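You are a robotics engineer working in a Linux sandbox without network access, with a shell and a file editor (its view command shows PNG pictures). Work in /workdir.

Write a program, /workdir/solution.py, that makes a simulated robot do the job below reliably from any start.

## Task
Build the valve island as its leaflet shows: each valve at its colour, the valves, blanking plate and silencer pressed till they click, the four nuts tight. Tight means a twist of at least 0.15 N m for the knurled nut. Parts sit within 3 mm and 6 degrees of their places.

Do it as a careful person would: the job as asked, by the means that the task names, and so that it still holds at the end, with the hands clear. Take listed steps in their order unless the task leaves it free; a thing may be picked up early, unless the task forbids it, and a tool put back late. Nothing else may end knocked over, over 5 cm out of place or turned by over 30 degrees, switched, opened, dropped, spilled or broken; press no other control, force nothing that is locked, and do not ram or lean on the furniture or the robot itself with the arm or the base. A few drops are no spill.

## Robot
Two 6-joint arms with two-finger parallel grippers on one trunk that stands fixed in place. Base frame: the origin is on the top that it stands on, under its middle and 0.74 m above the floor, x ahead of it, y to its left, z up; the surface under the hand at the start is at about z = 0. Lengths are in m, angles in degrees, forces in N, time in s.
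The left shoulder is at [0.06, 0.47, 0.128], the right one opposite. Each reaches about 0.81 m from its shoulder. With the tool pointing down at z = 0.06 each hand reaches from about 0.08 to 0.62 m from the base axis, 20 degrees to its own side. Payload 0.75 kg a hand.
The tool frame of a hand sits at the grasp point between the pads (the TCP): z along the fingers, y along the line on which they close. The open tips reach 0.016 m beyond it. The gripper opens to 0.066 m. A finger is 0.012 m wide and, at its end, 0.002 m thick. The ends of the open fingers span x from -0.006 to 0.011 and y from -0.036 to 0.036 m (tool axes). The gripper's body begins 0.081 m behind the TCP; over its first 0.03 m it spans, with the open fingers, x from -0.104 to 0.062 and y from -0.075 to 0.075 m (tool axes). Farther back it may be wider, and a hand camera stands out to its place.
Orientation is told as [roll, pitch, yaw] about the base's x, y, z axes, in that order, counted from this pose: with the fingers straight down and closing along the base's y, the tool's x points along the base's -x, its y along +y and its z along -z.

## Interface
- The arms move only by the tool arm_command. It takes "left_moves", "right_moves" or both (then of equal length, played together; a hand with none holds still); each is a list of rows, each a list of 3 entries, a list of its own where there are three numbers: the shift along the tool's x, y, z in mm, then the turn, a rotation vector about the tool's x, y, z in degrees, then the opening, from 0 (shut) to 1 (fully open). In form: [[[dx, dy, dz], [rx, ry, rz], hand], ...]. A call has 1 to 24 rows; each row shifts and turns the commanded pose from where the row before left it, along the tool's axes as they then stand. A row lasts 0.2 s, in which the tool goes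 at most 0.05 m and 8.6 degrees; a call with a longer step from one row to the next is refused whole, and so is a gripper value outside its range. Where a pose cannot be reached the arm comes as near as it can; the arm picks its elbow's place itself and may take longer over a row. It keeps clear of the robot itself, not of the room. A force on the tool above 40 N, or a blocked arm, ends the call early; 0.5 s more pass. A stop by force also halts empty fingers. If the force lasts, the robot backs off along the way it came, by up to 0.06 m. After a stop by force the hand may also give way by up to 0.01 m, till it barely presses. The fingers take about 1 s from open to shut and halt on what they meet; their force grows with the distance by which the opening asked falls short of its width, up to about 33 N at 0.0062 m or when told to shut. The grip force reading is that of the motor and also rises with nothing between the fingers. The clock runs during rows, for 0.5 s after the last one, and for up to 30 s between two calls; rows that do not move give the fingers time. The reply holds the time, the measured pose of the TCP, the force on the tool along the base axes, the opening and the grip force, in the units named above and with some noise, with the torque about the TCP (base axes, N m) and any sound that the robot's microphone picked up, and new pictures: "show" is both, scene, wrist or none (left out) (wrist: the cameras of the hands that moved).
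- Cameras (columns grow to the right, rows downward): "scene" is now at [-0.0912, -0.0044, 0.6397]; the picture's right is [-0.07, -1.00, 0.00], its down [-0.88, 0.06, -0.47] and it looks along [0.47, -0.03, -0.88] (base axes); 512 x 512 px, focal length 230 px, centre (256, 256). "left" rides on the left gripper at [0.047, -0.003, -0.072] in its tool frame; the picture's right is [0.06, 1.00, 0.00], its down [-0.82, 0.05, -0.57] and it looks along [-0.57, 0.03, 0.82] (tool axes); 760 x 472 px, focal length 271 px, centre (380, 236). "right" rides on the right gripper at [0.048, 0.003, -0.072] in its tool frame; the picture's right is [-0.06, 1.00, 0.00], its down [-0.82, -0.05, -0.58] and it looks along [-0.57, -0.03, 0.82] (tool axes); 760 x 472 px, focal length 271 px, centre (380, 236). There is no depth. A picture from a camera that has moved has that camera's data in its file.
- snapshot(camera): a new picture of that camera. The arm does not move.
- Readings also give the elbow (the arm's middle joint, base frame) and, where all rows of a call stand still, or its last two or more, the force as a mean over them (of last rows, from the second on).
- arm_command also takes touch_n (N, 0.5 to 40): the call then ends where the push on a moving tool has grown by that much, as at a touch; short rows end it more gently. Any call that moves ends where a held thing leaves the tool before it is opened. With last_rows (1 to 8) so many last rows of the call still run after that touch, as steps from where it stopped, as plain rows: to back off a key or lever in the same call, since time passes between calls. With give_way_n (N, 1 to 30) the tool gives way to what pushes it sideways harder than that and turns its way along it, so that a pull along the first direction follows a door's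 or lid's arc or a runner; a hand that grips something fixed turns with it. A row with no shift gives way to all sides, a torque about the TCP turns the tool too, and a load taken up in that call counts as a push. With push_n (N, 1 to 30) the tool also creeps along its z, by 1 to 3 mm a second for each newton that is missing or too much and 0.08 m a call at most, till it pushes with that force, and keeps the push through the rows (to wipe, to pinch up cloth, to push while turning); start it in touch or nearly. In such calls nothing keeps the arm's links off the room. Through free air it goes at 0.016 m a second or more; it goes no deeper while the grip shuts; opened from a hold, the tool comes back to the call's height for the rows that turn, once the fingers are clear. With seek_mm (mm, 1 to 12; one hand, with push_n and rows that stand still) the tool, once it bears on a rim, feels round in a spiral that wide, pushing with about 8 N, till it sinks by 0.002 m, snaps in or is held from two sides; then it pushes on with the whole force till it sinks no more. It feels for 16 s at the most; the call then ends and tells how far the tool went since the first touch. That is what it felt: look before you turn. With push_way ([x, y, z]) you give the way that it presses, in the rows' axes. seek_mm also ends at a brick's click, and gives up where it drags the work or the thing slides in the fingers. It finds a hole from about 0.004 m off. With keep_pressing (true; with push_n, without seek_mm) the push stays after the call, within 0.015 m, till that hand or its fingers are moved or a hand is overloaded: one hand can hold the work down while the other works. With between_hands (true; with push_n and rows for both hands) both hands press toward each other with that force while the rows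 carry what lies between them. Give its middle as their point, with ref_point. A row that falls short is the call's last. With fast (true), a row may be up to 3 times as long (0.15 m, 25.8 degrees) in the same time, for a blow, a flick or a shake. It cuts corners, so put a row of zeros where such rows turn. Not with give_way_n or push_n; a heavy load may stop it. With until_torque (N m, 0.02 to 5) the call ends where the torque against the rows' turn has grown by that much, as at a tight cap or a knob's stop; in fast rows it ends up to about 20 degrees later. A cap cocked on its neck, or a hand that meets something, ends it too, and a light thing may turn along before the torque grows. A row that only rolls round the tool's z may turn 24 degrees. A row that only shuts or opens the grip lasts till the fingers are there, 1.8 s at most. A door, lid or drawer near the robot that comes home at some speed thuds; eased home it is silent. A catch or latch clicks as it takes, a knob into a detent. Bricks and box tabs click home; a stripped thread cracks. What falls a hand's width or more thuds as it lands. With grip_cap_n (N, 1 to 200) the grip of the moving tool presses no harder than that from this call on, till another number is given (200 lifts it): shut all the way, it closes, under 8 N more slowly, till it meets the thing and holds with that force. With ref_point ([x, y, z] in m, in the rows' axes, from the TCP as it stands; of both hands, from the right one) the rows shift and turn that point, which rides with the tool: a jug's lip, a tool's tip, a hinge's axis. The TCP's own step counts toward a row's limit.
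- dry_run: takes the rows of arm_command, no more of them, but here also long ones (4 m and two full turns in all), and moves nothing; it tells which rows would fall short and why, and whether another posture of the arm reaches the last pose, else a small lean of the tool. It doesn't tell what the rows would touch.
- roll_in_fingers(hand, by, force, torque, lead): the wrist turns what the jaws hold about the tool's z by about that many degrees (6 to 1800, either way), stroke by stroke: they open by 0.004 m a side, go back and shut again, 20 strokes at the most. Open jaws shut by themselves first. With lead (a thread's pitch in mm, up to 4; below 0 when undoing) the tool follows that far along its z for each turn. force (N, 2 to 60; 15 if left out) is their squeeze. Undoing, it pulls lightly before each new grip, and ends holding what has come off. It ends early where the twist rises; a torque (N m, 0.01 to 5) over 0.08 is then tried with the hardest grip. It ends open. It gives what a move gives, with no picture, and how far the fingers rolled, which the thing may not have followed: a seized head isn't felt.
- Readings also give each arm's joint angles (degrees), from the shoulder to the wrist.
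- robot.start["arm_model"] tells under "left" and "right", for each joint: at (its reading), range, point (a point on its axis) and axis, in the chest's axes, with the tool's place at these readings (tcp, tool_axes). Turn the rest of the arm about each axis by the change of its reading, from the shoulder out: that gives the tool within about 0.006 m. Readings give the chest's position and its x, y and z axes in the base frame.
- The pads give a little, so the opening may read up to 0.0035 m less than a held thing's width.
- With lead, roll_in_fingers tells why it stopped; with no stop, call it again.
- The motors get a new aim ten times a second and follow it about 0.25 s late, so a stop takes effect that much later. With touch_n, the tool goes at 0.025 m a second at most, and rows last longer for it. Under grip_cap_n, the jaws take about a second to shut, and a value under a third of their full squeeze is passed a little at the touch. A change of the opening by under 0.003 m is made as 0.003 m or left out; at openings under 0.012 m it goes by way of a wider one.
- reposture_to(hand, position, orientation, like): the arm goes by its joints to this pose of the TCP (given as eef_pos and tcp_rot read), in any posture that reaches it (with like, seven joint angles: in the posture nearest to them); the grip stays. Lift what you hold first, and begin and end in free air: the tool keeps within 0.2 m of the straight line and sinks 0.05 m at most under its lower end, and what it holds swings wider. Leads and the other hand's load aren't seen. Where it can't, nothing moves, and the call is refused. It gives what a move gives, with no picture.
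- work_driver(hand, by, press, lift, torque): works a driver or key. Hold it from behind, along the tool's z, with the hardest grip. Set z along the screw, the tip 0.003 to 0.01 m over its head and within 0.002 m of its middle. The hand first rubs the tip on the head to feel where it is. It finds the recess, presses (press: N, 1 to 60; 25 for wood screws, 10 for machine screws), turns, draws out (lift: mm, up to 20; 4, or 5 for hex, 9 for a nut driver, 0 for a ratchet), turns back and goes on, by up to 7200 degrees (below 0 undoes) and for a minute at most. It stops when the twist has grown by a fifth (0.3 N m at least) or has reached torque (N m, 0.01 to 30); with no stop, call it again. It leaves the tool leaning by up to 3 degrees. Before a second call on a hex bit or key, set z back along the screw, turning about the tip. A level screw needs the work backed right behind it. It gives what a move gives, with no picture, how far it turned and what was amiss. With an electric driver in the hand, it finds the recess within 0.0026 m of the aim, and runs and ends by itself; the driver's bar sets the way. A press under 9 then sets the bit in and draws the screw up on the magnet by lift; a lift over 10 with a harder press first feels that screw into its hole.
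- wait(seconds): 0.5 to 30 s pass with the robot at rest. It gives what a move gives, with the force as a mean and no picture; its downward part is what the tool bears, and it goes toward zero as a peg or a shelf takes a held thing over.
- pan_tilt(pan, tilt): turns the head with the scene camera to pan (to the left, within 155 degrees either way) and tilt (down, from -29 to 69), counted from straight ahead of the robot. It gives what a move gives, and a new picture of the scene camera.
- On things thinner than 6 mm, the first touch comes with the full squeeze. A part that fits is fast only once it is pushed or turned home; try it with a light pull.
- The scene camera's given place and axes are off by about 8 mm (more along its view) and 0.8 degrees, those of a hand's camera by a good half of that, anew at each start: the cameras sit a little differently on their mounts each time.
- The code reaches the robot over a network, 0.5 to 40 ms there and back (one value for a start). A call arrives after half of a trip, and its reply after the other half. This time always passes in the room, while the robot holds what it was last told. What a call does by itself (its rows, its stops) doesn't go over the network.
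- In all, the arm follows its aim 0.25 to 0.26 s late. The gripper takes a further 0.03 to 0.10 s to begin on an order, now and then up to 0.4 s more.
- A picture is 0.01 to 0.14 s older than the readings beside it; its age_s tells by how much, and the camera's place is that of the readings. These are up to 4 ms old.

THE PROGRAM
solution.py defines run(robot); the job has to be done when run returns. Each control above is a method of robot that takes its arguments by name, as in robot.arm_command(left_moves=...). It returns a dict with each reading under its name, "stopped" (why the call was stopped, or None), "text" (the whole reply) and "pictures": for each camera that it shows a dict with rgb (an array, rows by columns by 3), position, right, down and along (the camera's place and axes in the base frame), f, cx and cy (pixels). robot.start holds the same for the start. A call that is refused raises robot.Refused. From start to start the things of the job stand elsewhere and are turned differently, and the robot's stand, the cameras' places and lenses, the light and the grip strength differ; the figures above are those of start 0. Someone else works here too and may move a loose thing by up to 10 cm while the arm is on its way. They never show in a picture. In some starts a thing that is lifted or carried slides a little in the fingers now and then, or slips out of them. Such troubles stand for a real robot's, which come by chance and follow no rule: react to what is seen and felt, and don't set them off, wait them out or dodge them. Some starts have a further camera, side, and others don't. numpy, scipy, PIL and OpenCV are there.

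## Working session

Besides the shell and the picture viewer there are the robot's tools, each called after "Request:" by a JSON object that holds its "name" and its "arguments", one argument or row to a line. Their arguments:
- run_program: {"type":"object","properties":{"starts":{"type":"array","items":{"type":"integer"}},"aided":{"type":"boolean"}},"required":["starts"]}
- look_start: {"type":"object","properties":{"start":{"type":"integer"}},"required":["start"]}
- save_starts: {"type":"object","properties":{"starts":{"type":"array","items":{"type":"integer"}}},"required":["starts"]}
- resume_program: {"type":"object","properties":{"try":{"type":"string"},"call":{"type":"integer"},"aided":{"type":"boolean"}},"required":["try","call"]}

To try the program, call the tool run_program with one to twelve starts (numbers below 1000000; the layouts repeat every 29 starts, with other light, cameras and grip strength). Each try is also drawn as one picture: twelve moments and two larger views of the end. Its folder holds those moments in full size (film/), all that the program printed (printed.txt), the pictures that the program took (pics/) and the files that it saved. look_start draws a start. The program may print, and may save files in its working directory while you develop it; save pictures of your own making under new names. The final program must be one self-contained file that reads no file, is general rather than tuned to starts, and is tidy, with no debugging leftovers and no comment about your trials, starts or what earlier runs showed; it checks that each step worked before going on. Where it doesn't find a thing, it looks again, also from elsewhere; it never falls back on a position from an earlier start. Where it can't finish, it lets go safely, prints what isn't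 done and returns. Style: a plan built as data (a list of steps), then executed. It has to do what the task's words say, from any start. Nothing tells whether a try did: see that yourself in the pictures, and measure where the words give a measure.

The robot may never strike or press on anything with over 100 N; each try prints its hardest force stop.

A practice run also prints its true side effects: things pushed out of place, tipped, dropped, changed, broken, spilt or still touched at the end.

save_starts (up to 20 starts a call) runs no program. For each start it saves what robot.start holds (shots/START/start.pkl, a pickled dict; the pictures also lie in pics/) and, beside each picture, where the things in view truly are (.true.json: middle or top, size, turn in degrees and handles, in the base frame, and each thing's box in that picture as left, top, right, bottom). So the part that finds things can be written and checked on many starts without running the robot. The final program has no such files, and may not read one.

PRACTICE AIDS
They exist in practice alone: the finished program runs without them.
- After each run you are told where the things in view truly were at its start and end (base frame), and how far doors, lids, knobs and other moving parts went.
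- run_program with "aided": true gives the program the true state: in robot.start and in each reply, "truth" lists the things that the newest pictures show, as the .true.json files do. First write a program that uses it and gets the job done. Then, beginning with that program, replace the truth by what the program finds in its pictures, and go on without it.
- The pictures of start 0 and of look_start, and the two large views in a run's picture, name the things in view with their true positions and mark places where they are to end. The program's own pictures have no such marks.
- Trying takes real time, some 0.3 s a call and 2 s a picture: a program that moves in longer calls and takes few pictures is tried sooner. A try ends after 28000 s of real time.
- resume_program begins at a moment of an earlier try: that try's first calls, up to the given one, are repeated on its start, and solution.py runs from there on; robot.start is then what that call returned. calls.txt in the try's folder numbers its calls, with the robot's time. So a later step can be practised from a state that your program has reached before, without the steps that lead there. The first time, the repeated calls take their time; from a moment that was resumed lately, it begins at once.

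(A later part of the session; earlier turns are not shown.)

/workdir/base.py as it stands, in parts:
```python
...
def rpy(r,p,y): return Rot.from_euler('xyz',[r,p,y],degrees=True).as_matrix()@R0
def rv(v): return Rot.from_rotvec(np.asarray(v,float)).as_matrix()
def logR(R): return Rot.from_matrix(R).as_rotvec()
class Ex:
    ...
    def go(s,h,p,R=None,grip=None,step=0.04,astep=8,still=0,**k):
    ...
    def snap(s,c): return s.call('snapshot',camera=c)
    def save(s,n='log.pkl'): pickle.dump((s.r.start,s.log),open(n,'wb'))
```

View /workdir/v/a.png

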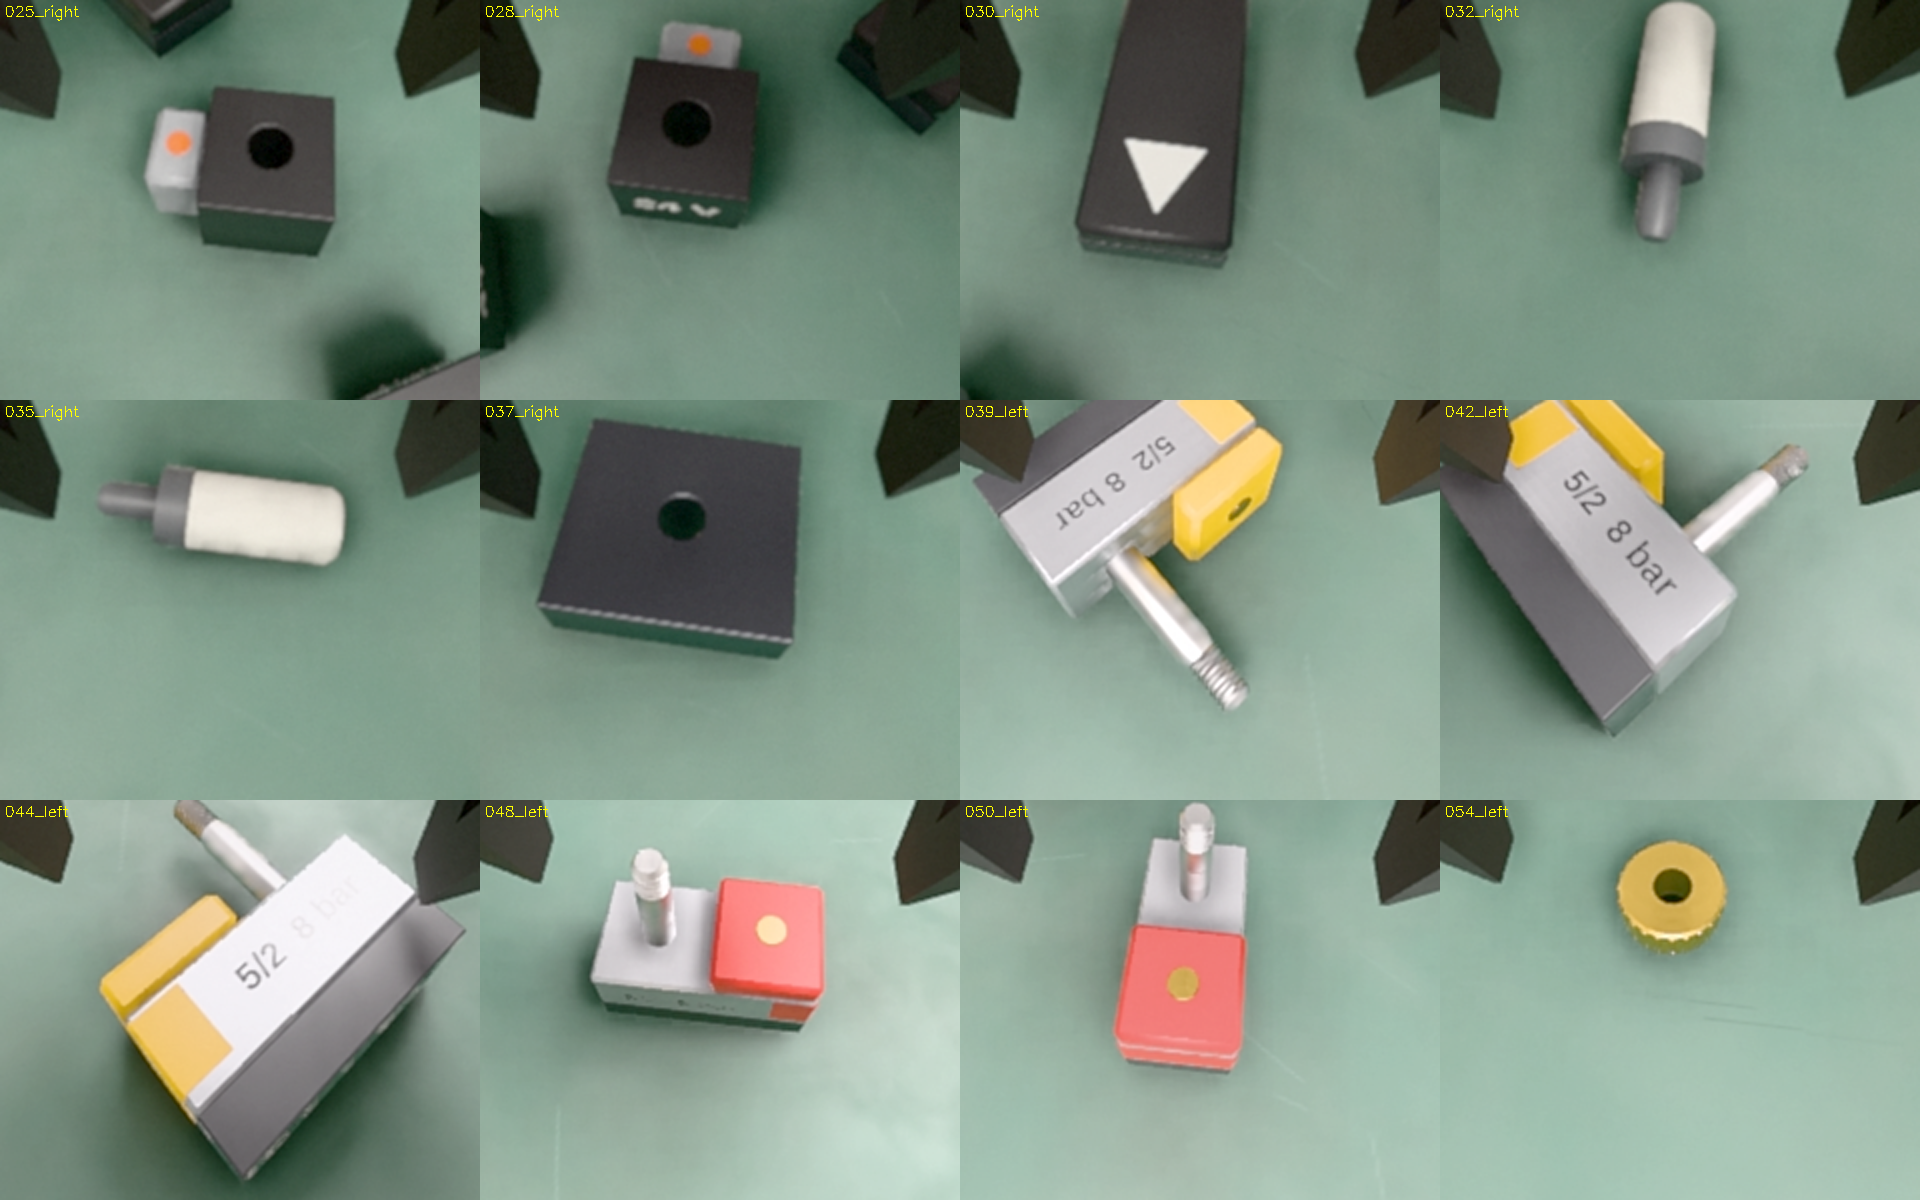

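```bash
cd /workdir; cat > t1.py <<'EOF'
import cv2,numpy as np,json
from scipy.optimize import least_squares
from base import *
def load(f):
    j=json.load(open(f[:-4]+'.json')); im=cv2.imread(f)[...,::-1].copy()
    return im,np.array(j['position']),np.array([j['right'],j['down'],j['along']]).T,j['f']
def dots(im):
    g=im.mean(2).astype(np.float32)
    bg=cv2.morphologyEx(g,cv2.MORPH_CLOSE,cv2.getStructuringElement(cv2.MORPH_ELLIPSE,(31,31)))
    r=1-g/np.maximum(bg,1)
    n,l,st,c=cv2.connectedComponentsWithStats(((r>0.55)&(bg>90)).astype(np.uint8))
    out=[]
    for i in range(1,n):
        x,y,w,h,a=st[i]
        if 15<a<500 and a>0.5*w*h:
            m=cv2.dilate((l==i).astype(np.uint8),np.ones((3,3)))>0
            W=np.clip(r-0.15,0,0.6)*m; yy,xx=np.nonzero(m); out.append([(xx*W[yy,xx]).sum()/W.sum(),(yy*W[yy,xx]).sum()/W.sum(),a])
    return np.array(out)
if __name__=='__main__':
  for n in ('015','017','019','022'):
    im,p,R,f=load(f'runs/005_start2/pics/{n}_right.png')
    d=dots(im)
    ray=np.c_[(d[:,0]-380)/f,(d[:,1]-236)/f,np.ones(len(d))]@R.T
    P=p+ray*((0.05-p[2])/ray[:,2])[:,None]
    a=np.radians(63+180+0); 
    L=(P[:,:2]-[0.284,-0.087])@np.array([[np.cos(np.radians(63)),np.sin(np.radians(63))],[-np.sin(np.radians(63)),np.cos(np.radians(63))]]).T
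    print(n); print(np.round(np.c_[d,L*1000][np.argsort(L[:,0])],1))
EOF
python3 t1.py
```

```text
015
[[ 7.000e+00  2.024e+02  3.250e+02 -2.854e+02 -4.830e+01]
 [ 2.866e+02  4.047e+02  2.400e+01 -1.547e+02 -3.902e+02]
 [ 2.085e+02  8.410e+01  5.700e+01 -9.540e+01  2.110e+01]
 [ 2.039e+02  6.840e+01  6.500e+01 -9.470e+01  2.900e+01]
 [ 1.989e+02  5.160e+01  6.800e+01 -9.400e+01  3.700e+01]
 [ 3.165e+02  3.722e+02  1.010e+02 -9.310e+01 -3.023e+02]
 [ 2.110e+02  3.190e+01  6.000e+01 -8.350e+01  4.530e+01]
 [ 3.295e+02  3.776e+02  1.700e+01 -7.850e+01 -3.160e+02]
 [ 2.812e+02  8.980e+01  5.500e+01 -5.280e+01  1.570e+01]
 [ 2.788e+02  7.430e+01  6.400e+01 -5.200e+01  2.360e+01]
 [ 2.764e+02  5.780e+01  6.900e+01 -5.120e+01  3.160e+01]
 [ 3.540e+02  3.570e+02  7.800e+01 -4.120e+01 -2.699e+02]
 [ 2.933e+02  3.860e+01  3.300e+01 -3.950e+01  3.980e+01]
 [ 3.527e+02  9.520e+01  5.500e+01 -1.020e+01  1.030e+01]
 [ 3.527e+02  8.010e+01  6.100e+01 -9.300e+00  1.830e+01]
 [ 3.528e+02  6.390e+01  7.000e+01 -8.300e+00  2.620e+01]
 [ 4.233e+02  1.006e+02  5.300e+01  3.250e+01  5.000e+00]
 [ 4.255e+02  8.580e+01  6.100e+01  3.350e+01  1.280e+01]
 [ 4.280e+02  7.000e+01  7.300e+01  3.460e+01  2.080e+01]
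 [ 4.237e+02  4.700e+02  1.600e+01  5.640e+01 -6.898e+02]
 [ 4.424e+02  3.275e+02  2.800e+01  6.040e+01 -2.176e+02]
 [ 4.861e+02  2.700e+00  4.320e+02  6.300e+01  4.870e+01]
 [ 4.856e+02  1.467e+02  3.410e+02  7.480e+01 -2.530e+01]
 [ 4.928e+02  1.060e+02  5.400e+01  7.520e+01 -5.000e-01]
 [ 4.973e+02  9.140e+01  5.700e+01  7.640e+01  7.500e+00]
 [ 4.582e+02  3.297e+02  2.600e+01  7.760e+01 -2.221e+02]
 [ 5.022e+02  7.590e+01  6.700e+01  7.770e+01  1.540e+01]
 [ 4.928e+02  3.350e+02  3.900e+01  1.164e+02 -2.332e+02]
 [ 5.967e+02  8.840e+01  1.690e+02  1.346e+02  5.800e+00]
 [ 6.745e+02  1.385e+02  6.200e+01  1.962e+02 -2.660e+01]
 [ 5.028e+02  4.687e+02  2.800e+01  2.166e+02 -6.841e+02]
 [ 6.357e+02  3.670e+02  3.100e+01  3.011e+02 -3.051e+02]
 [ 5.774e+02  4.584e+02  1.600e+01  3.438e+02 -6.258e+02]]
017
[[ 2.300e+02  4.638e+02  1.410e+02 -2.788e+02 -3.598e+02]
 [ 2.650e+01  1.553e+02  4.100e+01 -2.169e+02  9.600e+00]
 [ 3.033e+02  4.663e+02  6.400e+01 -1.925e+02 -3.719e+02]
 [ 3.195e+02  4.618e+02  1.800e+01 -1.698e+02 -3.568e+02]
 [ 2.721e+02  3.709e+02  2.080e+02 -1.658e+02 -1.571e+02]
 [ 2.941e+02  1.934e+02  2.500e+01 -1.127e+02 -1.420e+01]
 [ 3.658e+02  4.432e+02  1.620e+02 -1.098e+02 -3.020e+02]
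 [ 3.639e+02  4.262e+02  2.100e+01 -1.074e+02 -2.593e+02]
 [ 3.038e+02  1.363e+02  1.220e+02 -1.028e+02  9.400e+00]
 [ 3.020e+02  1.159e+02  1.430e+02 -1.018e+02  1.670e+01]
 [ 2.999e+02  9.340e+01  1.700e+02 -1.008e+02  2.400e+01]
 [ 3.173e+02  1.604e+02  2.400e+01 -9.950e+01 -3.000e-01]
 [ 3.305e+02  6.850e+01  3.200e+01 -8.870e+01  3.070e+01]
 [ 4.066e+02  1.456e+02  1.190e+02 -6.330e+01  3.200e+00]
 [ 4.095e+02  1.259e+02  1.360e+02 -6.220e+01  1.050e+01]
 [ 4.127e+02  1.042e+02  1.620e+02 -6.100e+01  1.780e+01]
 [ 4.168e+02  4.480e+02  2.200e+01 -5.660e+01 -3.175e+02]
 [ 5.064e+02  1.545e+02  1.140e+02 -2.380e+01 -2.900e+00]
 [ 5.138e+02  1.354e+02  1.280e+02 -2.240e+01  4.300e+00]
 [ 5.220e+02  1.146e+02  1.540e+02 -2.110e+01  1.160e+01]
 [ 4.788e+02  4.166e+02  2.000e+01 -1.600e+00 -2.431e+02]
 [ 6.033e+02  1.631e+02  1.040e+02  1.580e+01 -9.100e+00]
 [ 6.149e+02  1.448e+02  1.250e+02  1.730e+01 -1.900e+00]
 [ 6.277e+02  1.248e+02  1.450e+02  1.890e+01  5.400e+00]
 [ 5.453e+02  4.050e+02  4.900e+01  5.130e+01 -2.230e+02]
 [ 6.975e+02  1.716e+02  9.400e+01  5.540e+01 -1.530e+01]
 [ 7.131e+02  1.539e+02  1.160e+02  5.720e+01 -8.100e+00]
 [ 5.435e+02  4.206e+02  7.900e+01  5.820e+01 -2.543e+02]
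 [ 7.301e+02  1.347e+02  1.330e+02  5.890e+01 -9.000e-01]]
019
[[ 1.565e+02  3.640e+02  2.310e+02 -1.087e+02 -1.453e+02]
 [ 2.495e+02  4.328e+02  9.700e+01 -8.280e+01 -2.844e+02]
 [ 3.500e+00  1.379e+02  5.900e+01 -7.990e+01  2.580e+01]
 [ 2.740e+01  1.590e+02  3.700e+01 -7.730e+01  1.660e+01]
 [ 1.031e+02  1.425e+02  1.030e+02 -4.050e+01  2.130e+01]
 [ 9.220e+01  1.240e+02  1.190e+02 -4.020e+01  2.870e+01]
 [ 8.030e+01  1.038e+02  1.380e+02 -3.970e+01  3.610e+01]
 [ 1.252e+02  1.644e+02  2.700e+01 -3.700e+01  1.150e+01]
 [ 9.340e+01  7.950e+01  6.100e+01 -2.930e+01  4.380e+01]
 [ 2.019e+02  1.485e+02  9.300e+01 -5.000e-01  1.610e+01]
 [ 1.955e+02  1.306e+02  1.130e+02  1.000e-01  2.350e+01]
 [ 1.886e+02  1.111e+02  1.320e+02  8.000e-01  3.090e+01]
 [ 2.187e+02  1.699e+02  2.600e+01  2.800e+00  6.200e+00]
 [ 2.064e+02  8.790e+01  7.500e+01  1.130e+01  3.840e+01]
 [ 2.971e+02  1.543e+02  8.800e+01  3.960e+01  1.090e+01]
 [ 2.949e+02  1.370e+02  1.010e+02  4.040e+01  1.820e+01]
 [ 2.925e+02  1.181e+02  1.210e+02  4.120e+01  2.570e+01]
 [ 3.098e+02  1.750e+02  1.600e+01  4.310e+01  1.000e+00]
 [ 3.177e+02  9.590e+01  3.700e+01  5.300e+01  3.300e+01]
 [ 3.689e+02  3.793e+02  3.700e+01  5.460e+01 -1.844e+02]
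 [ 3.840e+02  3.910e+02  1.600e+01  6.640e+01 -2.061e+02]
 [ 3.843e+02  3.828e+02  3.700e+01  6.740e+01 -1.916e+02]
 [ 3.890e+02  1.598e+02  8.700e+01  7.970e+01  5.700e+00]
 [ 3.906e+02  1.431e+02  1.010e+02  8.070e+01  1.300e+01]
 [ 4.013e+02  4.110e+02  1.600e+01  8.130e+01 -2.486e+02]
 [ 3.923e+02  1.249e+02  1.160e+02  8.170e+01  2.040e+01]
 [ 4.014e+02  3.868e+02  4.100e+01  8.220e+01 -2.000e+02]
 [ 4.188e+02  3.906e+02  4.400e+01  9.770e+01 -2.085e+02]
 [ 4.373e+02  3.947e+02  4.800e+01  1.149e+02 -2.180e+02]
 [ 4.372e+02  4.037e+02  3.000e+01  1.159e+02 -2.361e+02]
 [ 4.839e+02  1.381e+02  3.800e+01  1.207e+02  1.250e+01]
 [ 5.105e+02  1.446e+02  2.790e+02  1.328e+02  8.900e+00]
 [ 5.028e+02  3.956e+02  3.300e+01  1.763e+02 -2.259e+02]
 [ 5.177e+02  3.987e+02  3.400e+01  1.919e+02 -2.337e+02]
 [ 6.257e+02  1.870e+02  7.900e+01  1.931e+02 -1.530e+01]
 [ 4.946e+02  4.555e+02  3.030e+02  1.986e+02 -3.897e+02]
 [ 5.331e+02  4.019e+02  3.600e+01  2.085e+02 -2.419e+02]
 [ 4.956e+02  4.683e+02  2.300e+01  2.097e+02 -4.428e+02]
 [ 5.489e+02  4.051e+02  2.800e+01  2.261e+02 -2.506e+02]
 [ 5.962e+02  4.656e+02  5.400e+01  3.502e+02 -4.493e+02]]
022
[[ 3.619e+02  4.800e+00  4.800e+01 -5.200e+01 -1.550e+01]
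 [ 4.050e+02  2.200e+00  1.600e+01 -5.170e+01  5.800e+00]
 [ 3.617e+02  2.790e+01  1.600e+01 -4.300e+01 -1.650e+01]
 [ 4.724e+02  2.140e+01  3.700e+01 -4.230e+01  3.980e+01]
 [ 3.607e+02  6.570e+01  2.300e+01 -2.670e+01 -1.860e+01]
 [ 3.598e+02  8.950e+01  5.500e+01 -1.530e+01 -2.030e+01]
 [ 4.137e+02  8.970e+01  6.500e+01 -1.340e+01  1.040e+01]
 [ 4.277e+02  9.080e+01  6.500e+01 -1.230e+01  1.840e+01]
 [ 4.418e+02  9.200e+01  6.300e+01 -1.130e+01  2.650e+01]
 [ 3.580e+02  1.579e+02  3.700e+01  2.400e+01 -2.540e+01]
 [ 4.049e+02  1.629e+02  4.000e+01  2.910e+01  5.100e+00]
 [ 4.171e+02  1.639e+02  3.900e+01  3.030e+01  1.320e+01]
 [ 4.292e+02  1.650e+02  4.000e+01  3.150e+01  2.120e+01]
 [ 9.520e+01  1.935e+02  9.900e+01  3.840e+01 -2.136e+02]
 [ 1.056e+02  2.152e+02  9.100e+01  5.580e+01 -2.174e+02]
 [ 1.480e+01  2.352e+02  3.300e+01  6.900e+01 -2.997e+02]
 [ 3.648e+02  2.192e+02  2.150e+02  7.070e+01 -2.530e+01]
 [ 3.983e+02  2.188e+02  2.400e+01  7.170e+01 -2.000e-01]
 [ 4.090e+02  2.198e+02  2.200e+01  7.310e+01  7.900e+00]
 [ 4.197e+02  2.207e+02  2.300e+01  7.440e+01  1.590e+01]
 [ 1.155e+02  2.360e+02  8.900e+01  7.440e+01 -2.216e+02]
 [ 4.111e+02  2.798e+02  4.200e+01  1.349e+02  9.800e+00]
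 [ 1.749e+02  3.255e+02  2.500e+01  1.843e+02 -2.288e+02]
 [ 1.798e+02  3.362e+02  2.600e+01  2.018e+02 -2.323e+02]
 [ 4.655e+02  3.292e+02  2.200e+01  2.075e+02  6.580e+01]
 [ 6.251e+02  3.467e+02  2.000e+01  2.481e+02  2.425e+02]
 [ 5.438e+02  4.255e+02  4.600e+01  4.469e+02  2.109e+02]
 [ 5.416e+02  4.383e+02  1.150e+02  4.957e+02  2.210e+02]]
```

```bash
cd /workdir; cat > t2.py <<'EOF'
from t1 import *
D={'015':[(208.5,84.1),(203.9,68.4),(198.9,51.6),(281.2,89.8),(278.8,74.3),(276.4,57.8),(352.7,95.2),(352.7,80.1),(352.8,63.9),(423.3,100.6),(425.5,85.8),(428,70),(492.8,106),(497.3,91.4),(502.2,75.9)],
'017':[(303.8,136.3),(302,115.9),(299.9,93.4),(406.6,145.6),(409.5,125.9),(412.7,104.2),(506.4,154.5),(513.8,135.4),(522,114.6),(603.3,163.1),(614.9,144.8),(627.7,124.8),(697.5,171.6),(713.1,153.9),(730.1,134.7)],
'019':[None]*3+[(103.1,142.5),(92.2,124),(80.3,103.8),(201.9,148.5),(195.5,130.6),(188.6,111.1),(297.1,154.3),(294.9,137),(292.5,118.1),(389,159.8),(390.6,143.1),(392.3,124.9)]}
f=270.8
def res(x):
    r=[]
    for k,(n,d) in enumerate(D.items()):
        R=rv(x[4+6*k:7+6*k]);t=x[7+6*k:10+6*k]
        for i,u in enumerate(d):
            if u is None: continue
            P=np.array([(i//3-2)*0.048,(i%3-1)*x[0],0]); c=R@P+t
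            r+=list(x[1]*c[:2]/c[2]+x[2:4]-u)
    return np.array(r)
x=[0.009,f,380,236]
for n,d in D.items():
    P=np.array([[(i//3-2)*0.048,(i%3-1)*0.009,0] for i,u in enumerate(d) if u]);U=np.array([u for u in d if u])
    ok,r,t=cv2.solvePnP(P,U,np.array([[f,0,380],[0,f,236],[0,0,1]]),None,flags=cv2.SOLVEPNP_IPPE); x+=list(r.ravel())+list(t.ravel())
x=np.array(x)
def res2(y): return res(np.r_[y[0],f,379.5,235.5,y[1:]])
s=least_squares(res2,np.r_[x[0],x[4:]]); print(s.x[0],np.std(s.fun),np.round(s.fun,2)[:30])
y=s.x[1:]
for k,n in enumerate(D):
    im,p,Rc,_=load(f'runs/005_start2/pics/{n}_right.png')
    R=rv(y[6*k:6*k+3]);t=y[6*k+3:6*k+6]; C=-R.T@t
    print(n,'cam in model',C,'reported',p, 'up in cam',R[:,2],Rc[2])
    if n=='015':
        X,Y=np.meshgrid(np.arange(-190,210,0.2)/1000,np.arange(70,-70,-0.2)/1000)
        c=np.stack([X,Y,0*X],-1)@R.T+t
        o=cv2.remap(im[...,::-1],(f*c[...,0]/c[...,2]+379.5).astype('f4'),(f*c[...,1]/c[...,2]+235.5).astype('f4'),cv2.INTER_CUBIC)
        for xx in range(-190,210,10):
            cv2.line(o,((xx+190)*5,0),((xx+190)*5,12),(255,255,255),1)
            if xx%20==0: cv2.putText(o,str(xx),((xx+190)*5-10,28),0,0.45,(255,255,255),1)
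        for yy in range(-70,70,10):
            cv2.line(o,(0,(70-yy)*5),(12,(70-yy)*5),(255,255,255),1); cv2.putText(o,str(yy),(14,(70-yy)*5+4),0,0.45,(255,255,255),1)
        cv2.imwrite('v/a.png',o)
EOF
python3 t2.py
```

```text
0.009007048917906125 0.03721456067432956 [ 0.04  0.01 -0.03  0.   -0.02  0.03 -0.07 -0.11  0.05 -0.02  0.01  0.04
 -0.01  0.    0.03 -0.02 -0.02  0.05 -0.04  0.03  0.06 -0.01  0.01 -0.03
  0.04 -0.01  0.04  0.02 -0.08  0.  ]
015 cam in model [0.01914622 0.03515166 0.20118764] reported [ 0.2587 -0.0632  0.2329] up in cam [-0.01934289  0.63429758 -0.77284696] [-0.0111  0.5732 -0.8194]
017 cam in model [-0.06251098  0.0365084   0.12607447] reported [ 0.2202 -0.1337  0.1573] up in cam [-0.01667543  0.62486006 -0.78055867] [-0.0091  0.5738 -0.819 ]
019 cam in model [0.08511545 0.05105859 0.13604417] reported [0.2758 0.0027 0.1682] up in cam [ 0.01240665  0.63784709 -0.77006309] [ 0.0174  0.5774 -0.8163]
```

View /workdir/v/a.png

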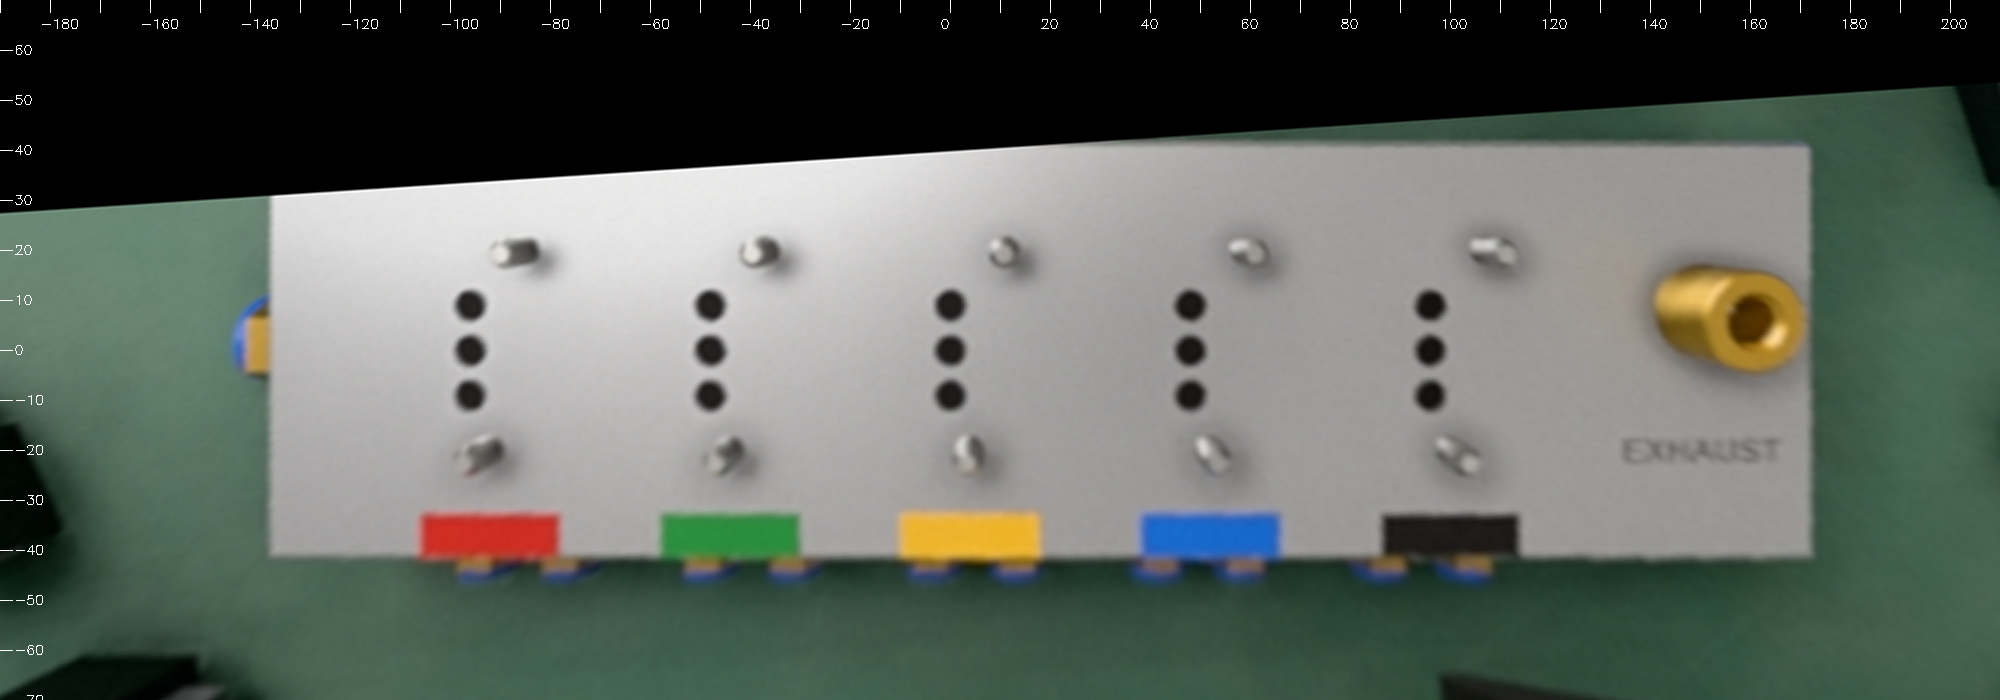

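```bash
cd /workdir; cat > kin.py <<'EOF'
from base import *
def Rx(a): c,s=math.cos(a),math.sin(a); return np.array([[1,0,0],[0,c,-s],[0,s,c]])
def Ry(a): c,s=math.cos(a),math.sin(a); return np.array([[c,0,s],[0,1,0],[-s,0,c]])
def Rz(a): c,s=math.cos(a),math.sin(a); return np.array([[c,-s,0],[s,c,0],[0,0,1]])
SH={'left':np.array([0.06,0.47,0.128]),'right':np.array([0.06,-0.47,0.128])}
SG={'left':np.array([-1,1,1,-1,1,-1.]),'right':np.ones(6)}
RT=np.array([[0,0,1.],[0,1,0],[-1,0,0]])
def qread(h,o): return np.radians(np.delete(np.array(o[h+'_joint angles']),2))*SG[h]
def fk(h,q,full=False):
    A=Rz(q[0]);B=A@Ry(q[1]); e=SH[h]+B@[0.05955,0,0.3]
    C=B@Ry(q[2]-math.pi/2); w=e+C@[0.3,0,0]
    D=C@Rx(q[3]);E=D@Ry(q[4]);F=E@Rx(q[5]); p=w+F@[0.2,0,0]
    if full: return p,F@RT,np.array([SH[h],SH[h],e,w,w,w]),np.array([[0,0,1.],A[:,1],A[:,1],C[:,0],D[:,1],E[:,0]])
    return p,F@RT
LU=math.hypot(0.05955,0.3);AU=math.atan2(0.05955,0.3)
def ik(h,p,R):
    w=p-0.2*R[:,2]-SH[h]; q1=math.atan2(w[1],w[0]); r=math.hypot(w[0],w[1]); d=math.hypot(r,w[2])
    if d>LU+0.3-1e-4 or d<0.02: return None
    a=math.acos((LU*LU+d*d-0.09)/(2*LU*d)); b=math.acos((LU*LU+0.09-d*d)/(0.6*LU))
    q2=math.atan2(r,w[2])-a-AU; q3=math.pi-b+AU
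    M=(Rz(q1)@Ry(q2+q3-math.pi/2)).T@R@RT.T
    q5=math.acos(np.clip(M[0,0],-1,1)); q4=math.atan2(M[1,0],-M[2,0]); q6=math.atan2(M[0,1],M[0,2])
    return np.array([q1,q2,q3,q4,q5,q6])
if __name__=='__main__':
    st,log=pickle.load(open('runs/005_start2/log.pkl','rb'))
    for n,k,o in log[::3]:
        if n!='arm_command': continue
        h='left' if 'left_moves' in k else 'right'
        q=qread(h,o);p,R=fk(h,q); Rm=rpy(*o[h+'_tcp_rot'])
        print(h,np.round((p-o[h+'_eef_pos'])*1000,1),np.round(np.degrees(logR(R@Rm.T)),2),np.round(np.degrees(ik(h,np.array(o[h+'_eef_pos']),Rm)-q),2))
EOF
python3 kin.py
cat > solution.py <<'EOF'
import sys; sys.path.insert(0,'/workdir')
from kin import *
def run(robot):
    e=Ex(robot); t=time.time(); rng=np.random.default_rng(1)
    m=[x for x in robot.start['truth'] if 'manifold' in x['name']][0]
    c=np.array(m['centre']);a=np.radians(m['yaw']);u=np.array([np.cos(a),np.sin(a),0])
    park={'left':[0.3,0.47,0.25],'right':[0.3,-0.47,0.25]}
    for h in park: e.go(h,park[h],rpy(0,0,0))
    e.snap('scene')
    for h in park:
        n=0;tr=0
        while n<36 and tr<5000:
            tr+=1
            tgt=c+u*rng.uniform(-0.08,0.06)+[0,0,0.01]
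            az=np.arctan2(*(tgt-SH[h])[1::-1])
            R=rv([*np.radians(rng.normal(0,[4,4] if n%2 else [18,18])),0])@rpy(0,0,np.degrees(az)+rng.uniform(-150,150))
            p=tgt-R[:,2]*rng.uniform(0.08,0.2)+R[:,0]*rng.uniform(-0.01,0.01)
            q=ik(h,p,R)
            if q is None or p[2]<0.115 or p[0]>0.42 or np.hypot(p[0],p[1])<0.2 or q[2]<np.radians(25) or q[1]>np.radians(65) or q[4]>np.radians(120) or q[4]<0.3 or abs(q[5])>2.9 or (p-0.2*R[:,2])[0]<0.14 or (p-0.2*R[:,2])[0]>0.45: continue
            q0=qread(h,e.last)
            if abs(q[5]-q0[5])>2.6: continue
            e.go(h,p,R,still=2); e.snap(h); n+=1
        e.go(h,park[h],rpy(0,0,np.degrees(qread(h,e.last)[0]-qread(h,e.last)[5])/2))
    print(time.time()-t)
    e.save()
EOF
```

```text
left [-0.2  0.1 -0.3] [ 0.02  0.04 -0.01] [-0.    0.02 -0.08 -0.01  0.01 -0.02]
right [ 0.3 -0.2 -0.5] [ 0.    0.14 -0.  ] [ 0.06 -0.08  0.08 -0.32  0.03  0.32]
right [ 0.1 -0.4 -0.4] [-0.03 -0.03  0.13] [ 0.01  0.05 -0.15  0.04  0.09  0.14]
right [ 0.   0.  -0.2] [ 0.02  0.   -0.  ] [ 0.01 -0.02 -0.02 -0.02  0.05  0.02]
right [-0.1  0.  -0.2] [ 0.01 -0.03  0.06] [-0.01  0.01 -0.07 -0.01  0.08  0.05]
left [ 0.3 -0.2  0. ] [ 0.01 -0.09 -0.02] [ 0.07 -0.04  0.03 -0.07  0.07  0.09]
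left [-0.1 -0.2 -0.2] [ 0.06 -0.02 -0.13] [ 0.07 -0.07  0.02 -0.06  0.01 -0.04]
```

Request:
{"name": "run_program", "arguments": {
  "starts": [13,25,17],
  "aided": true
}}

```text
start 13: the program ran to its end; ended at 206 s after 149 calls; force stops 0; side effects: none; picture: runs/006_start13/film.png
truly, at the start (base frame, m): valve manifold middle [0.341, -0.094, 0.025], turned -89.0 degrees; solenoid coil middle [0.478, -0.203, 0.014], turned 64.0 degrees; solenoid coil middle [0.32, -0.586, 0.014], turned -166.0 degrees; solenoid coil middle [0.188, -0.253, 0.014], turned 148.0 degrees; solenoid coil middle [0.399, -0.291, 0.014], turned 87.0 degrees; red valve middle [0.114, 0.225, 0.015], turned -78.0 degrees; knurled nut middle [0.464, -0.032, 0.007], turned -132.0 degrees; green valve middle [0.228, 0.04, 0.015], turned -103.0 degrees; knurled nut middle [0.354, 0.252, 0.007], turned -74.0 degrees; yellow valve middle [0.276, 0.341, 0.015], turned 119.0 degrees; knurled nut middle [0.334, 0.141, 0.007], turned 104.0 degrees; blue valve middle [0.269, 0.144, 0.036], turned -103.0 degrees; knurled nut middle [0.511, 0.309, 0.007], turned -137.0 degrees; silencer middle [0.466, -0.479, 0.009], turned 57.0 degrees; blanking plate middle [0.501, -0.401, 0.01], turned 71.0 degrees; valve island leaflet middle [0.636, -0.131, 0.133], turned -84.0 degrees
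truly, at the end (base frame, m): valve manifold middle [0.341, -0.094, 0.025], turned -89.0 degrees; solenoid coil middle [0.478, -0.203, 0.014], turned 64.0 degrees; solenoid coil middle [0.32, -0.586, 0.014], turned -166.0 degrees; solenoid coil middle [0.188, -0.253, 0.014], turned 148.0 degrees; solenoid coil middle [0.399, -0.291, 0.014], turned 87.0 degrees; red valve middle [0.114, 0.225, 0.015], turned -78.0 degrees; knurled nut middle [0.464, -0.032, 0.007], turned -132.0 degrees; green valve middle [0.228, 0.04, 0.015], turned -103.0 degrees; knurled nut middle [0.354, 0.252, 0.007], turned -74.0 degrees; yellow valve middle [0.276, 0.341, 0.015], turned 119.0 degrees; knurled nut middle [0.334, 0.141, 0.007], turned 104.0 degrees; blue valve middle [0.269, 0.144, 0.036], turned -103.0 degrees; knurled nut middle [0.511, 0.309, 0.007], turned -137.0 degrees; silencer middle [0.466, -0.479, 0.009], turned 57.0 degrees; blanking plate middle [0.501, -0.401, 0.01], turned 71.0 degrees; silencer holder middle [0.38, -0.405, 0.009], turned -90.0 degrees
63.1, 18.6, 0.0, 69.6, -15.0, 93.3, 42.0] t 166.5
right go [ 0.3581 -0.1396  0.2284] err mm [ 4.   1.9 -5.6] deg [-0.9  0.5 -0. ] F [12.3, 12.3, 5.6] q [43.9, 15.4, 0.0, 71.1, 8.7, 90.2, 74.9] t 169.0
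right go [ 0.3728 -0.145   0.1881] err mm [-1.2  1.1  1.1] deg [-0.1  0.1  0.5] F [12.9, 10.4, 3.9] q [36.8, 15.4, 0.0, 79.8, 22.0, 82.5, 112.9] t 171.3
right go [ 0.3408 -0.1498  0.1788] err mm [1.1 0.5 0.2] deg [ 0.2 -0.2 -1. ] F [10.4, 12.5, 3.6] q [49.9, 13.0, 0.0, 82.5, -2.6, 83.7, 72.4] t 173.9
right go [ 0.2726 -0.1303  0.2072] err mm [-1.8 -0.  -0.1] deg [-0.1 -0.4  0.7] F [4.5, 12.1, 3.6] q [69.2, 0.3, 0.0, 97.2, -23.6, 73.4, 96.1] t 175.4
right go [ 0.3487 -0.0457  0.1776] err mm [-0.9 -2.   4.6] deg [ 0.5 -0.2 -0.2] F [-11.9, -15.9, -6.8] q [53.2, 29.0, 0.0, 57.3, 6.5, 89.7, -9.9] t 178.5
right go [ 0.3454 -0.1633  0.2198] err mm [ 1.4  1.4 -3.8] deg [-0.4  0.4  0.1] F [11.7, 10.3, 5.1] q [43.1, 6.1, 0.0, 85.5, 8.6, 80.1, 17.1] t 180.5
right go [ 0.343  -0.0491  0.1611] err mm [-1.3 -2.2  5.3] deg [ 0.3 -0.4  0.2] F [-11.3, -15.6, -5.8] q [54.5, 31.3, 0.0, 56.4, 3.9, 92.9, 56.3] t 182.2
right go [ 0.3136 -0.1197  0.1283] err mm [ 2.3  2.  -7.6] deg [-0.5  0.4 -0.3] F [7.8, 12.1, 0.2] q [56.8, 10.6, 0.0, 98.1, -6.9, 60.9, 70.6] t 183.7
right go [ 0.3359 -0.1048  0.1709] err mm [-3.  -3.2  8.2] deg [ 0.8 -0.5 -0.2] F [-7.8, -11.3, -5.4] q [52.8, 14.1, 0.0, 81.1, 0.3, 77.9, -21.0] t 186.9
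right go [ 0.3575 -0.1395  0.1437] err mm [ 0.9  2.9 -5.1] deg [-0.7  0.5  0.7] F [12.5, 8.1, -0.3] q [33.2, 10.6, 0.0, 102.2, 42.0, 60.1, 42.1] t 190.6
right go [ 0.3472 -0.0594  0.1507] err mm [ 0.5 -2.3  5.2] deg [ 0.5 -0.5 -0.6] F [-10.1, -13.8, -5.5] q [54.2, 27.5, 0.0, 64.6, 1.6, 85.5, 83.4] t 192.5
right go [ 0.3631 -0.0419  0.1624] err mm [-0.   0.5  0.7] deg [-0.1 -0.1 -0.3] F [-15.6, -18.4, -7.3] q [51.3, 40.6, 0.0, 41.3, 9.3, 101.9, 3.2] t 195.5
right go [ 0.343  -0.1417  0.1295] err mm [ 0.9  2.2 -6.6] deg [-0.3  0.8  0.7] F [10.5, 11.4, 0.3] q [48.4, 16.2, 0.0, 88.7, 2.2, 73.7, 119.3] t 199.6
right go [ 0.3088 -0.1614  0.1917] err mm [ 1.1 -4.   1.4] deg [ 0.1 -0.4 -0.4] F [8.7, 10.0, 3.4] q [52.0, -3.3, 0.0, 102.2, -2.9, 65.0, 144.9] t 201.3
right go [ 0.34   -0.0388  0.2281] err mm [-2.3 -0.6  5.8] deg [ 0.2 -0.5 -0.4] F [-12.0, -18.3, -10.0] q [56.5, 32.1, 0.0, 41.9, 1.9, 101.9, 112.5] t 203.3
right go [ 0.3  -0.47  0.25] err mm [ 6.3  1.6 -6.1] deg [0.9 0.7 0.6] F [9.9, 0.3, 4.5] q [-0.4, -20.9, 0.0, 108.2, 0.9, 93.3, 27.0] t 206.1
183.9102222919464

start 25: the program ran to its end; ended at 202 s after 149 calls; force stops 0; side effects: none; picture: runs/006_start25/film.png
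truly, at the start (base frame, m): valve manifold middle [0.247, 0.003, 0.025], turned 170.0 degrees; solenoid coil middle [0.215, -0.333, 0.014], turned 97.0 degrees; solenoid coil middle [0.236, -0.165, 0.014], turned -6.0 degrees; solenoid coil middle [0.316, -0.31, 0.014], turned 45.0 degrees; solenoid coil middle [0.436, -0.535, 0.014], turned 155.0 degrees; red valve middle [0.201, 0.299, 0.036], turned -95.0 degrees; knurled nut middle [0.422, 0.163, 0.007], turned -171.0 degrees; green valve middle [0.283, 0.135, 0.015], turned -156.0 degrees; knurled nut middle [0.196, 0.102, 0.007], turned -86.0 degrees; yellow valve middle [0.248, 0.399, 0.015], turned 109.0 degrees; knurled nut middle [0.284, 0.291, 0.007], turned -106.0 degrees; blue valve middle [0.099, 0.245, 0.015], turned -152.0 degrees; knurled nut middle [0.399, 0.232, 0.007], turned 0.0 degrees; silencer middle [0.481, -0.446, 0.009], turned -8.0 degrees; blanking plate middle [0.398, -0.26, 0.01], turned 96.0 degrees; valve island leaflet middle [0.58, -0.028, 0.133], turned -82.0 degrees
truly, at the end (base frame, m): valve manifold middle [0.247, 0.003, 0.025], turned 170.0 degrees; solenoid coil middle [0.215, -0.333, 0.014], turned 97.0 degrees; solenoid coil middle [0.236, -0.165, 0.014], turned -6.0 degrees; solenoid coil middle [0.316, -0.31, 0.014], turned 45.0 degrees; solenoid coil middle [0.436, -0.535, 0.014], turned 155.0 degrees; red valve middle [0.201, 0.299, 0.036], turned -95.0 degrees; knurled nut middle [0.422, 0.163, 0.007], turned -171.0 degrees; green valve middle [0.283, 0.135, 0.015], turned -156.0 degrees; knurled nut middle [0.196, 0.102, 0.007], turned -86.0 degrees; yellow valve middle [0.248, 0.399, 0.015], turned 109.0 degrees; knurled nut middle [0.284, 0.291, 0.007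], turned -106.0 degrees; blue valve middle [0.099, 0.245, 0.015], turned -152.0 degrees; knurled nut middle [0.399, 0.232, 0.007], turned 0.0 degrees; silencer middle [0.481, -0.446, 0.009], turned -8.0 degrees; blanking plate middle [0.398, -0.26, 0.01], turned 96.0 degrees; silencer holder middle [0.33, -0.405, 0.009], turned -90.0 degrees
[55.0, -2.8, 0.0, 110.9, 11.4, 40.1, -114.1] t 159.2
right go [ 0.3128 -0.0146  0.1405] err mm [-0.4 -1.3  7.5] deg [ 1.1 -0.5  0.3] F [-7.3, -14.7, -5.0] q [62.3, 31.5, 0.0, 59.7, -3.5, 85.4, -30.1] t 162.2
right go [ 0.2999 -0.0368  0.1152] err mm [-0.6  0.1 -8.8] deg [-1.   0.8 -0.2] F [8.2, 11.7, -0.3] q [56.7, 17.5, 0.0, 93.0, 14.1, 50.9, 5.6] t 164.5
right go [0.2327 0.0071 0.1299] err mm [ 2.4 -1.7  8.9] deg [ 0.8 -1.  -0.1] F [-4.9, -14.1, -4.2] q [70.8, 28.2, 0.0, 66.9, -2.6, 81.0, 117.9] t 167.8
right go [ 0.2985 -0.0137  0.1703] err mm [-1.8  0.9 -0. ] deg [ 0.1  0.3 -0.1] F [-7.5, -15.5, -4.7] q [61.6, 31.2, 0.0, 55.9, 2.8, 90.5, 48.4] t 170.4
right go [ 0.2679 -0.0098  0.2134] err mm [  1.7   2.  -14.8] deg [-1.3  0.7 -0.1] F [3.1, 5.9, -4.0] q [66.4, 30.3, 0.0, 51.8, -2.1, 95.7, 83.7] t 172.1
right go [ 0.2505 -0.0077  0.115 ] err mm [0.6 1.  4. ] deg [ 0.1 -0.3 -0.2] F [3.9, 16.9, -1.3] q [77.6, 26.2, 0.0, 77.9, -27.2, 72.6, -56.5] t 177.2
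right go [ 0.2941 -0.0109  0.1426] err mm [-1.5  0.5 -1.4] deg [0.2 0.3 0.5] F [10.8, 18.3, 2.9] q [61.1, 32.1, 0.0, 59.9, 5.3, 86.5, 71.3] t 182.2
right go [ 0.2262 -0.0398  0.1651] err mm [ 0.2 -0.2  2.6] deg [ 0.2 -0.3 -0.3] F [3.6, 14.1, 1.4] q [76.1, 7.7, 0.0, 96.0, -20.4, 57.5, 94.6] t 183.9
right go [0.2981 0.0076 0.1408] err mm [-1.2 -0.1  8.5] deg [ 0.9 -0.5 -0.2] F [-9.9, -17.8, -5.8] q [63.5, 44.0, 0.0, 37.2, 0.2, 103.1, 40.7] t 186.0
right go [ 0.2021 -0.0276  0.1645] err mm [ 3.2 -1.2 -8. ] deg [-1.2  0.3 -0.3] F [5.5, 14.3, 1.1] q [67.4, 13.6, 0.0, 87.3, 11.1, 67.8, 0.8] t 188.2
right go [ 0.2687 -0.0069  0.1906] err mm [-4.2  0.1  9.6] deg [1.3 0.  0.5] F [-2.3, -5.8, 0.0] q [66.7, 31.8, 0.0, 49.0, -1.3, 98.8, -36.5] t 190.3
right go [0.2879 0.0005 0.1566] err mm [ 0.8 -0.4  0.4] deg [-0.  -0.4  0.1] F [-6.1, -8.4, -0.8] q [61.7, 40.6, 0.0, 42.1, 6.2, 101.7, -127.9] t 193.4
right go [ 0.2872 -0.0123  0.1684] err mm [  2.5   1.1 -11.9] deg [-1.1  1.1 -0. ] F [10.0, 18.1, 2.8] q [61.7, 32.4, 0.0, 56.3, 4.4, 90.7, -101.0] t 195.2
right go [0.2363 0.0255 0.1431] err mm [-1.5 -0.3 10.8] deg [ 1.1 -1.1  0. ] F [-6.0, -20.3, -5.2] q [73.7, 41.5, 0.0, 41.3, -8.6, 101.9, -28.8] t 197.7
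right go [ 0.3277 -0.0091  0.1658] err mm [  2.1  -1.2 -14. ] deg [-1.7  1.  -0.3] F [5.7, 8.2, -0.8] q [58.4, 40.4, 0.0, 43.3, 3.1, 97.8, -18.7] t 199.5
right go [ 0.3  -0.47  0.25] err mm [-2.3 -1.1 -6.1] deg [ 2.7 -0.3  0.2] F [1.8, 0.1, -4.0] q [-2.5, -23.0, 0.0, 110.0, 2.6, 93.0, -41.1] t 202.4
179.64728546142578

start 17: the program ran to its end; ended at 202 s after 149 calls; force stops 0; side effects: none; picture: runs/006_start17/film.png
truly, at the start (base frame, m): valve manifold middle [0.289, 0.018, 0.025], turned -87.0 degrees; solenoid coil middle [0.177, 0.014, 0.014], turned -25.0 degrees; solenoid coil middle [0.273, -0.214, 0.014], turned -90.0 degrees; solenoid coil middle [0.133, -0.097, 0.014], turned -98.0 degrees; solenoid coil middle [0.1, -0.172, 0.014], turned -85.0 degrees; red valve middle [0.387, 0.288, 0.015], turned 23.0 degrees; knurled nut middle [0.33, 0.22, 0.007], turned 172.0 degrees; green valve middle [0.137, 0.174, 0.015], turned -6.0 degrees; knurled nut middle [0.261, 0.279, 0.007], turned -87.0 degrees; yellow valve middle [0.239, 0.461, 0.015], turned -58.0 degrees; knurled nut middle [0.309, 0.433, 0.007], turned 162.0 degrees; blue valve middle [0.032, 0.285, 0.015], turned -14.0 degrees; knurled nut middle [0.462, 0.371, 0.007], turned -53.0 degrees; silencer middle [0.371, -0.204, 0.009], turned 59.0 degrees; blanking plate middle [0.399, -0.088, 0.01], turned -110.0 degrees; valve island leaflet middle [0.588, -0.03, 0.133], turned -87.0 degrees
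truly, at the end (base frame, m): valve manifold middle [0.289, 0.018, 0.025], turned -87.0 degrees; solenoid coil middle [0.177, 0.014, 0.014], turned -25.0 degrees; solenoid coil middle [0.273, -0.214, 0.014], turned -90.0 degrees; solenoid coil middle [0.133, -0.097, 0.014], turned -98.0 degrees; solenoid coil middle [0.1, -0.172, 0.014], turned -85.0 degrees; red valve middle [0.387, 0.288, 0.015], turned 23.0 degrees; knurled nut middle [0.33, 0.22, 0.007], turned 172.0 degrees; green valve middle [0.137, 0.174, 0.015], turned -6.0 degrees; knurled nut middle [0.261, 0.279, 0.007], turned -87.0 degrees; yellow valve middle [0.239, 0.461, 0.015], turned -58.0 degrees; knurled nut middle [0.309, 0.433, 0.007], turned 162.0 degrees; blue valve middle [0.032, 0.285, 0.015], turned -14.0 degrees; knurled nut middle [0.462, 0.371, 0.007], turned -53.0 degrees; silencer middle [0.371, -0.204, 0.009], turned 59.0 degrees; blanking plate middle [0.399, -0.088, 0.01], turned -110.0 degrees; silencer holder middle [0.33, -0.305, 0.009], turned -90.0 degrees
2.9] q [57.7, -1.2, 0.0, 102.6, 7.1, 56.2, 130.8] t 159.5
right go [0.2787 0.0186 0.13  ] err mm [ 2.  -2.1  4.7] deg [ 0.4 -0.2 -0.6] F [-7.1, -17.2, -4.3] q [66.3, 35.3, 0.0, 55.5, -1.7, 85.7, 117.7] t 161.5
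right go [0.2366 0.0201 0.2037] err mm [-0.   3.1 -9.7] deg [-1.2  0.2 -0. ] F [4.0, 15.6, 1.9] q [75.0, 23.9, 0.0, 65.0, -12.8, 77.8, 91.9] t 163.5
right go [ 0.2828 -0.0016  0.1479] err mm [ 0.3 -1.7 11.2] deg [ 1.  -0.5  0.5] F [-8.0, -19.7, -6.0] q [65.8, 37.1, 0.0, 47.9, -3.7, 97.9, 122.6] t 165.7
right go [0.3058 0.0392 0.1367] err mm [ 0.2 -0.4 -1.3] deg [ 0.2  0.  -0.5] F [-11.4, -16.5, -3.8] q [56.5, 41.0, 0.0, 48.3, 22.5, 85.4, 62.9] t 168.3
right go [ 0.2962 -0.0191  0.1448] err mm [  1.5   1.  -10.7] deg [-1.1  0.8 -0.2] F [12.4, 20.9, 3.3] q [61.6, 36.3, 0.0, 53.9, 1.5, 94.1, -31.8] t 171.9
right go [0.2292 0.0191 0.1651] err mm [-1.1 -0.1  2.8] deg [ 0.5 -0.3  0.3] F [2.5, 7.1, -1.8] q [77.6, 18.2, 0.0, 81.0, -19.8, 61.6, 91.6] t 175.7
right go [ 0.2922 -0.0486  0.1706] err mm [-1.3 -2.3  7.9] deg [ 0.7 -0.3 -0. ] F [-8.3, -12.7, -5.1] q [60.0, 21.9, 0.0, 69.3, 2.8, 85.6, 8.9] t 178.3
right go [ 0.2778 -0.0453  0.1525] err mm [1.1 2.3 4.5] deg [ 0.4 -0.1  0. ] F [1.2, 1.9, 4.3] q [65.2, 23.1, 0.0, 71.8, -5.6, 82.9, -13.9] t 180.1
right go [ 0.3013 -0.0029  0.1992] err mm [-0.8 -0.2 -4.5] deg [-0.5  0.2  0.4] F [-11.5, -19.8, -8.5] q [62.3, 42.0, 0.0, 31.9, 1.3, 108.4, 77.2] t 183.5
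right go [0.296  0.0217 0.1955] err mm [  0.2   1.2 -11.7] deg [-1.   0.5 -0.3] F [6.8, 11.6, 0.3] q [60.5, 31.6, 0.0, 53.8, 10.8, 83.4, -23.1] t 187.1
right go [0.2948 0.0234 0.1305] err mm [ 2.4 -1.4 11.3] deg [ 1.  -0.5 -0.3] F [-3.6, -7.3, -0.9] q [63.1, 47.0, 0.0, 33.0, 3.3, 102.7, -76.0] t 189.7
right go [0.2355 0.002  0.2247] err mm [-0.4  1.9 -9.4] deg [-1.3  0.1  0.5] F [4.2, 17.2, 3.5] q [73.9, 19.6, 0.0, 67.6, -10.7, 79.0, -55.2] t 191.5
right go [ 0.3081 -0.0315  0.2137] err mm [-0.9 -2.2  9. ] deg [ 1.4 -0.4  0. ] F [-10.7, -18.0, -8.8] q [58.4, 35.3, 0.0, 38.7, 5.4, 108.6, 21.8] t 194.9
right go [0.3069 0.0065 0.2236] err mm [ 0.1 -0.7  0.2] deg [-0.3  0.2 -0.2] F [-2.2, -3.9, 0.1] q [58.8, 35.4, 0.0, 39.0, 10.2, 98.5, -5.9] t 196.7
right go [ 0.2926 -0.0262  0.1169] err mm [  0.3   1.9 -10.4] deg [-0.8  0.5  0. ] F [7.7, 14.7, 0.2] q [61.7, 30.0, 0.0, 69.9, 1.9, 78.5, -37.7] t 198.7
right go [ 0.3  -0.47  0.25] err mm [-1.5 -3.5 -7.2] deg [2.  0.2 0. ] F [0.5, -0.7, -5.9] q [-2.5, -22.6, 0.0, 109.7, 2.0, 93.2, -52.2] t 201.7
183.03851342201233
```

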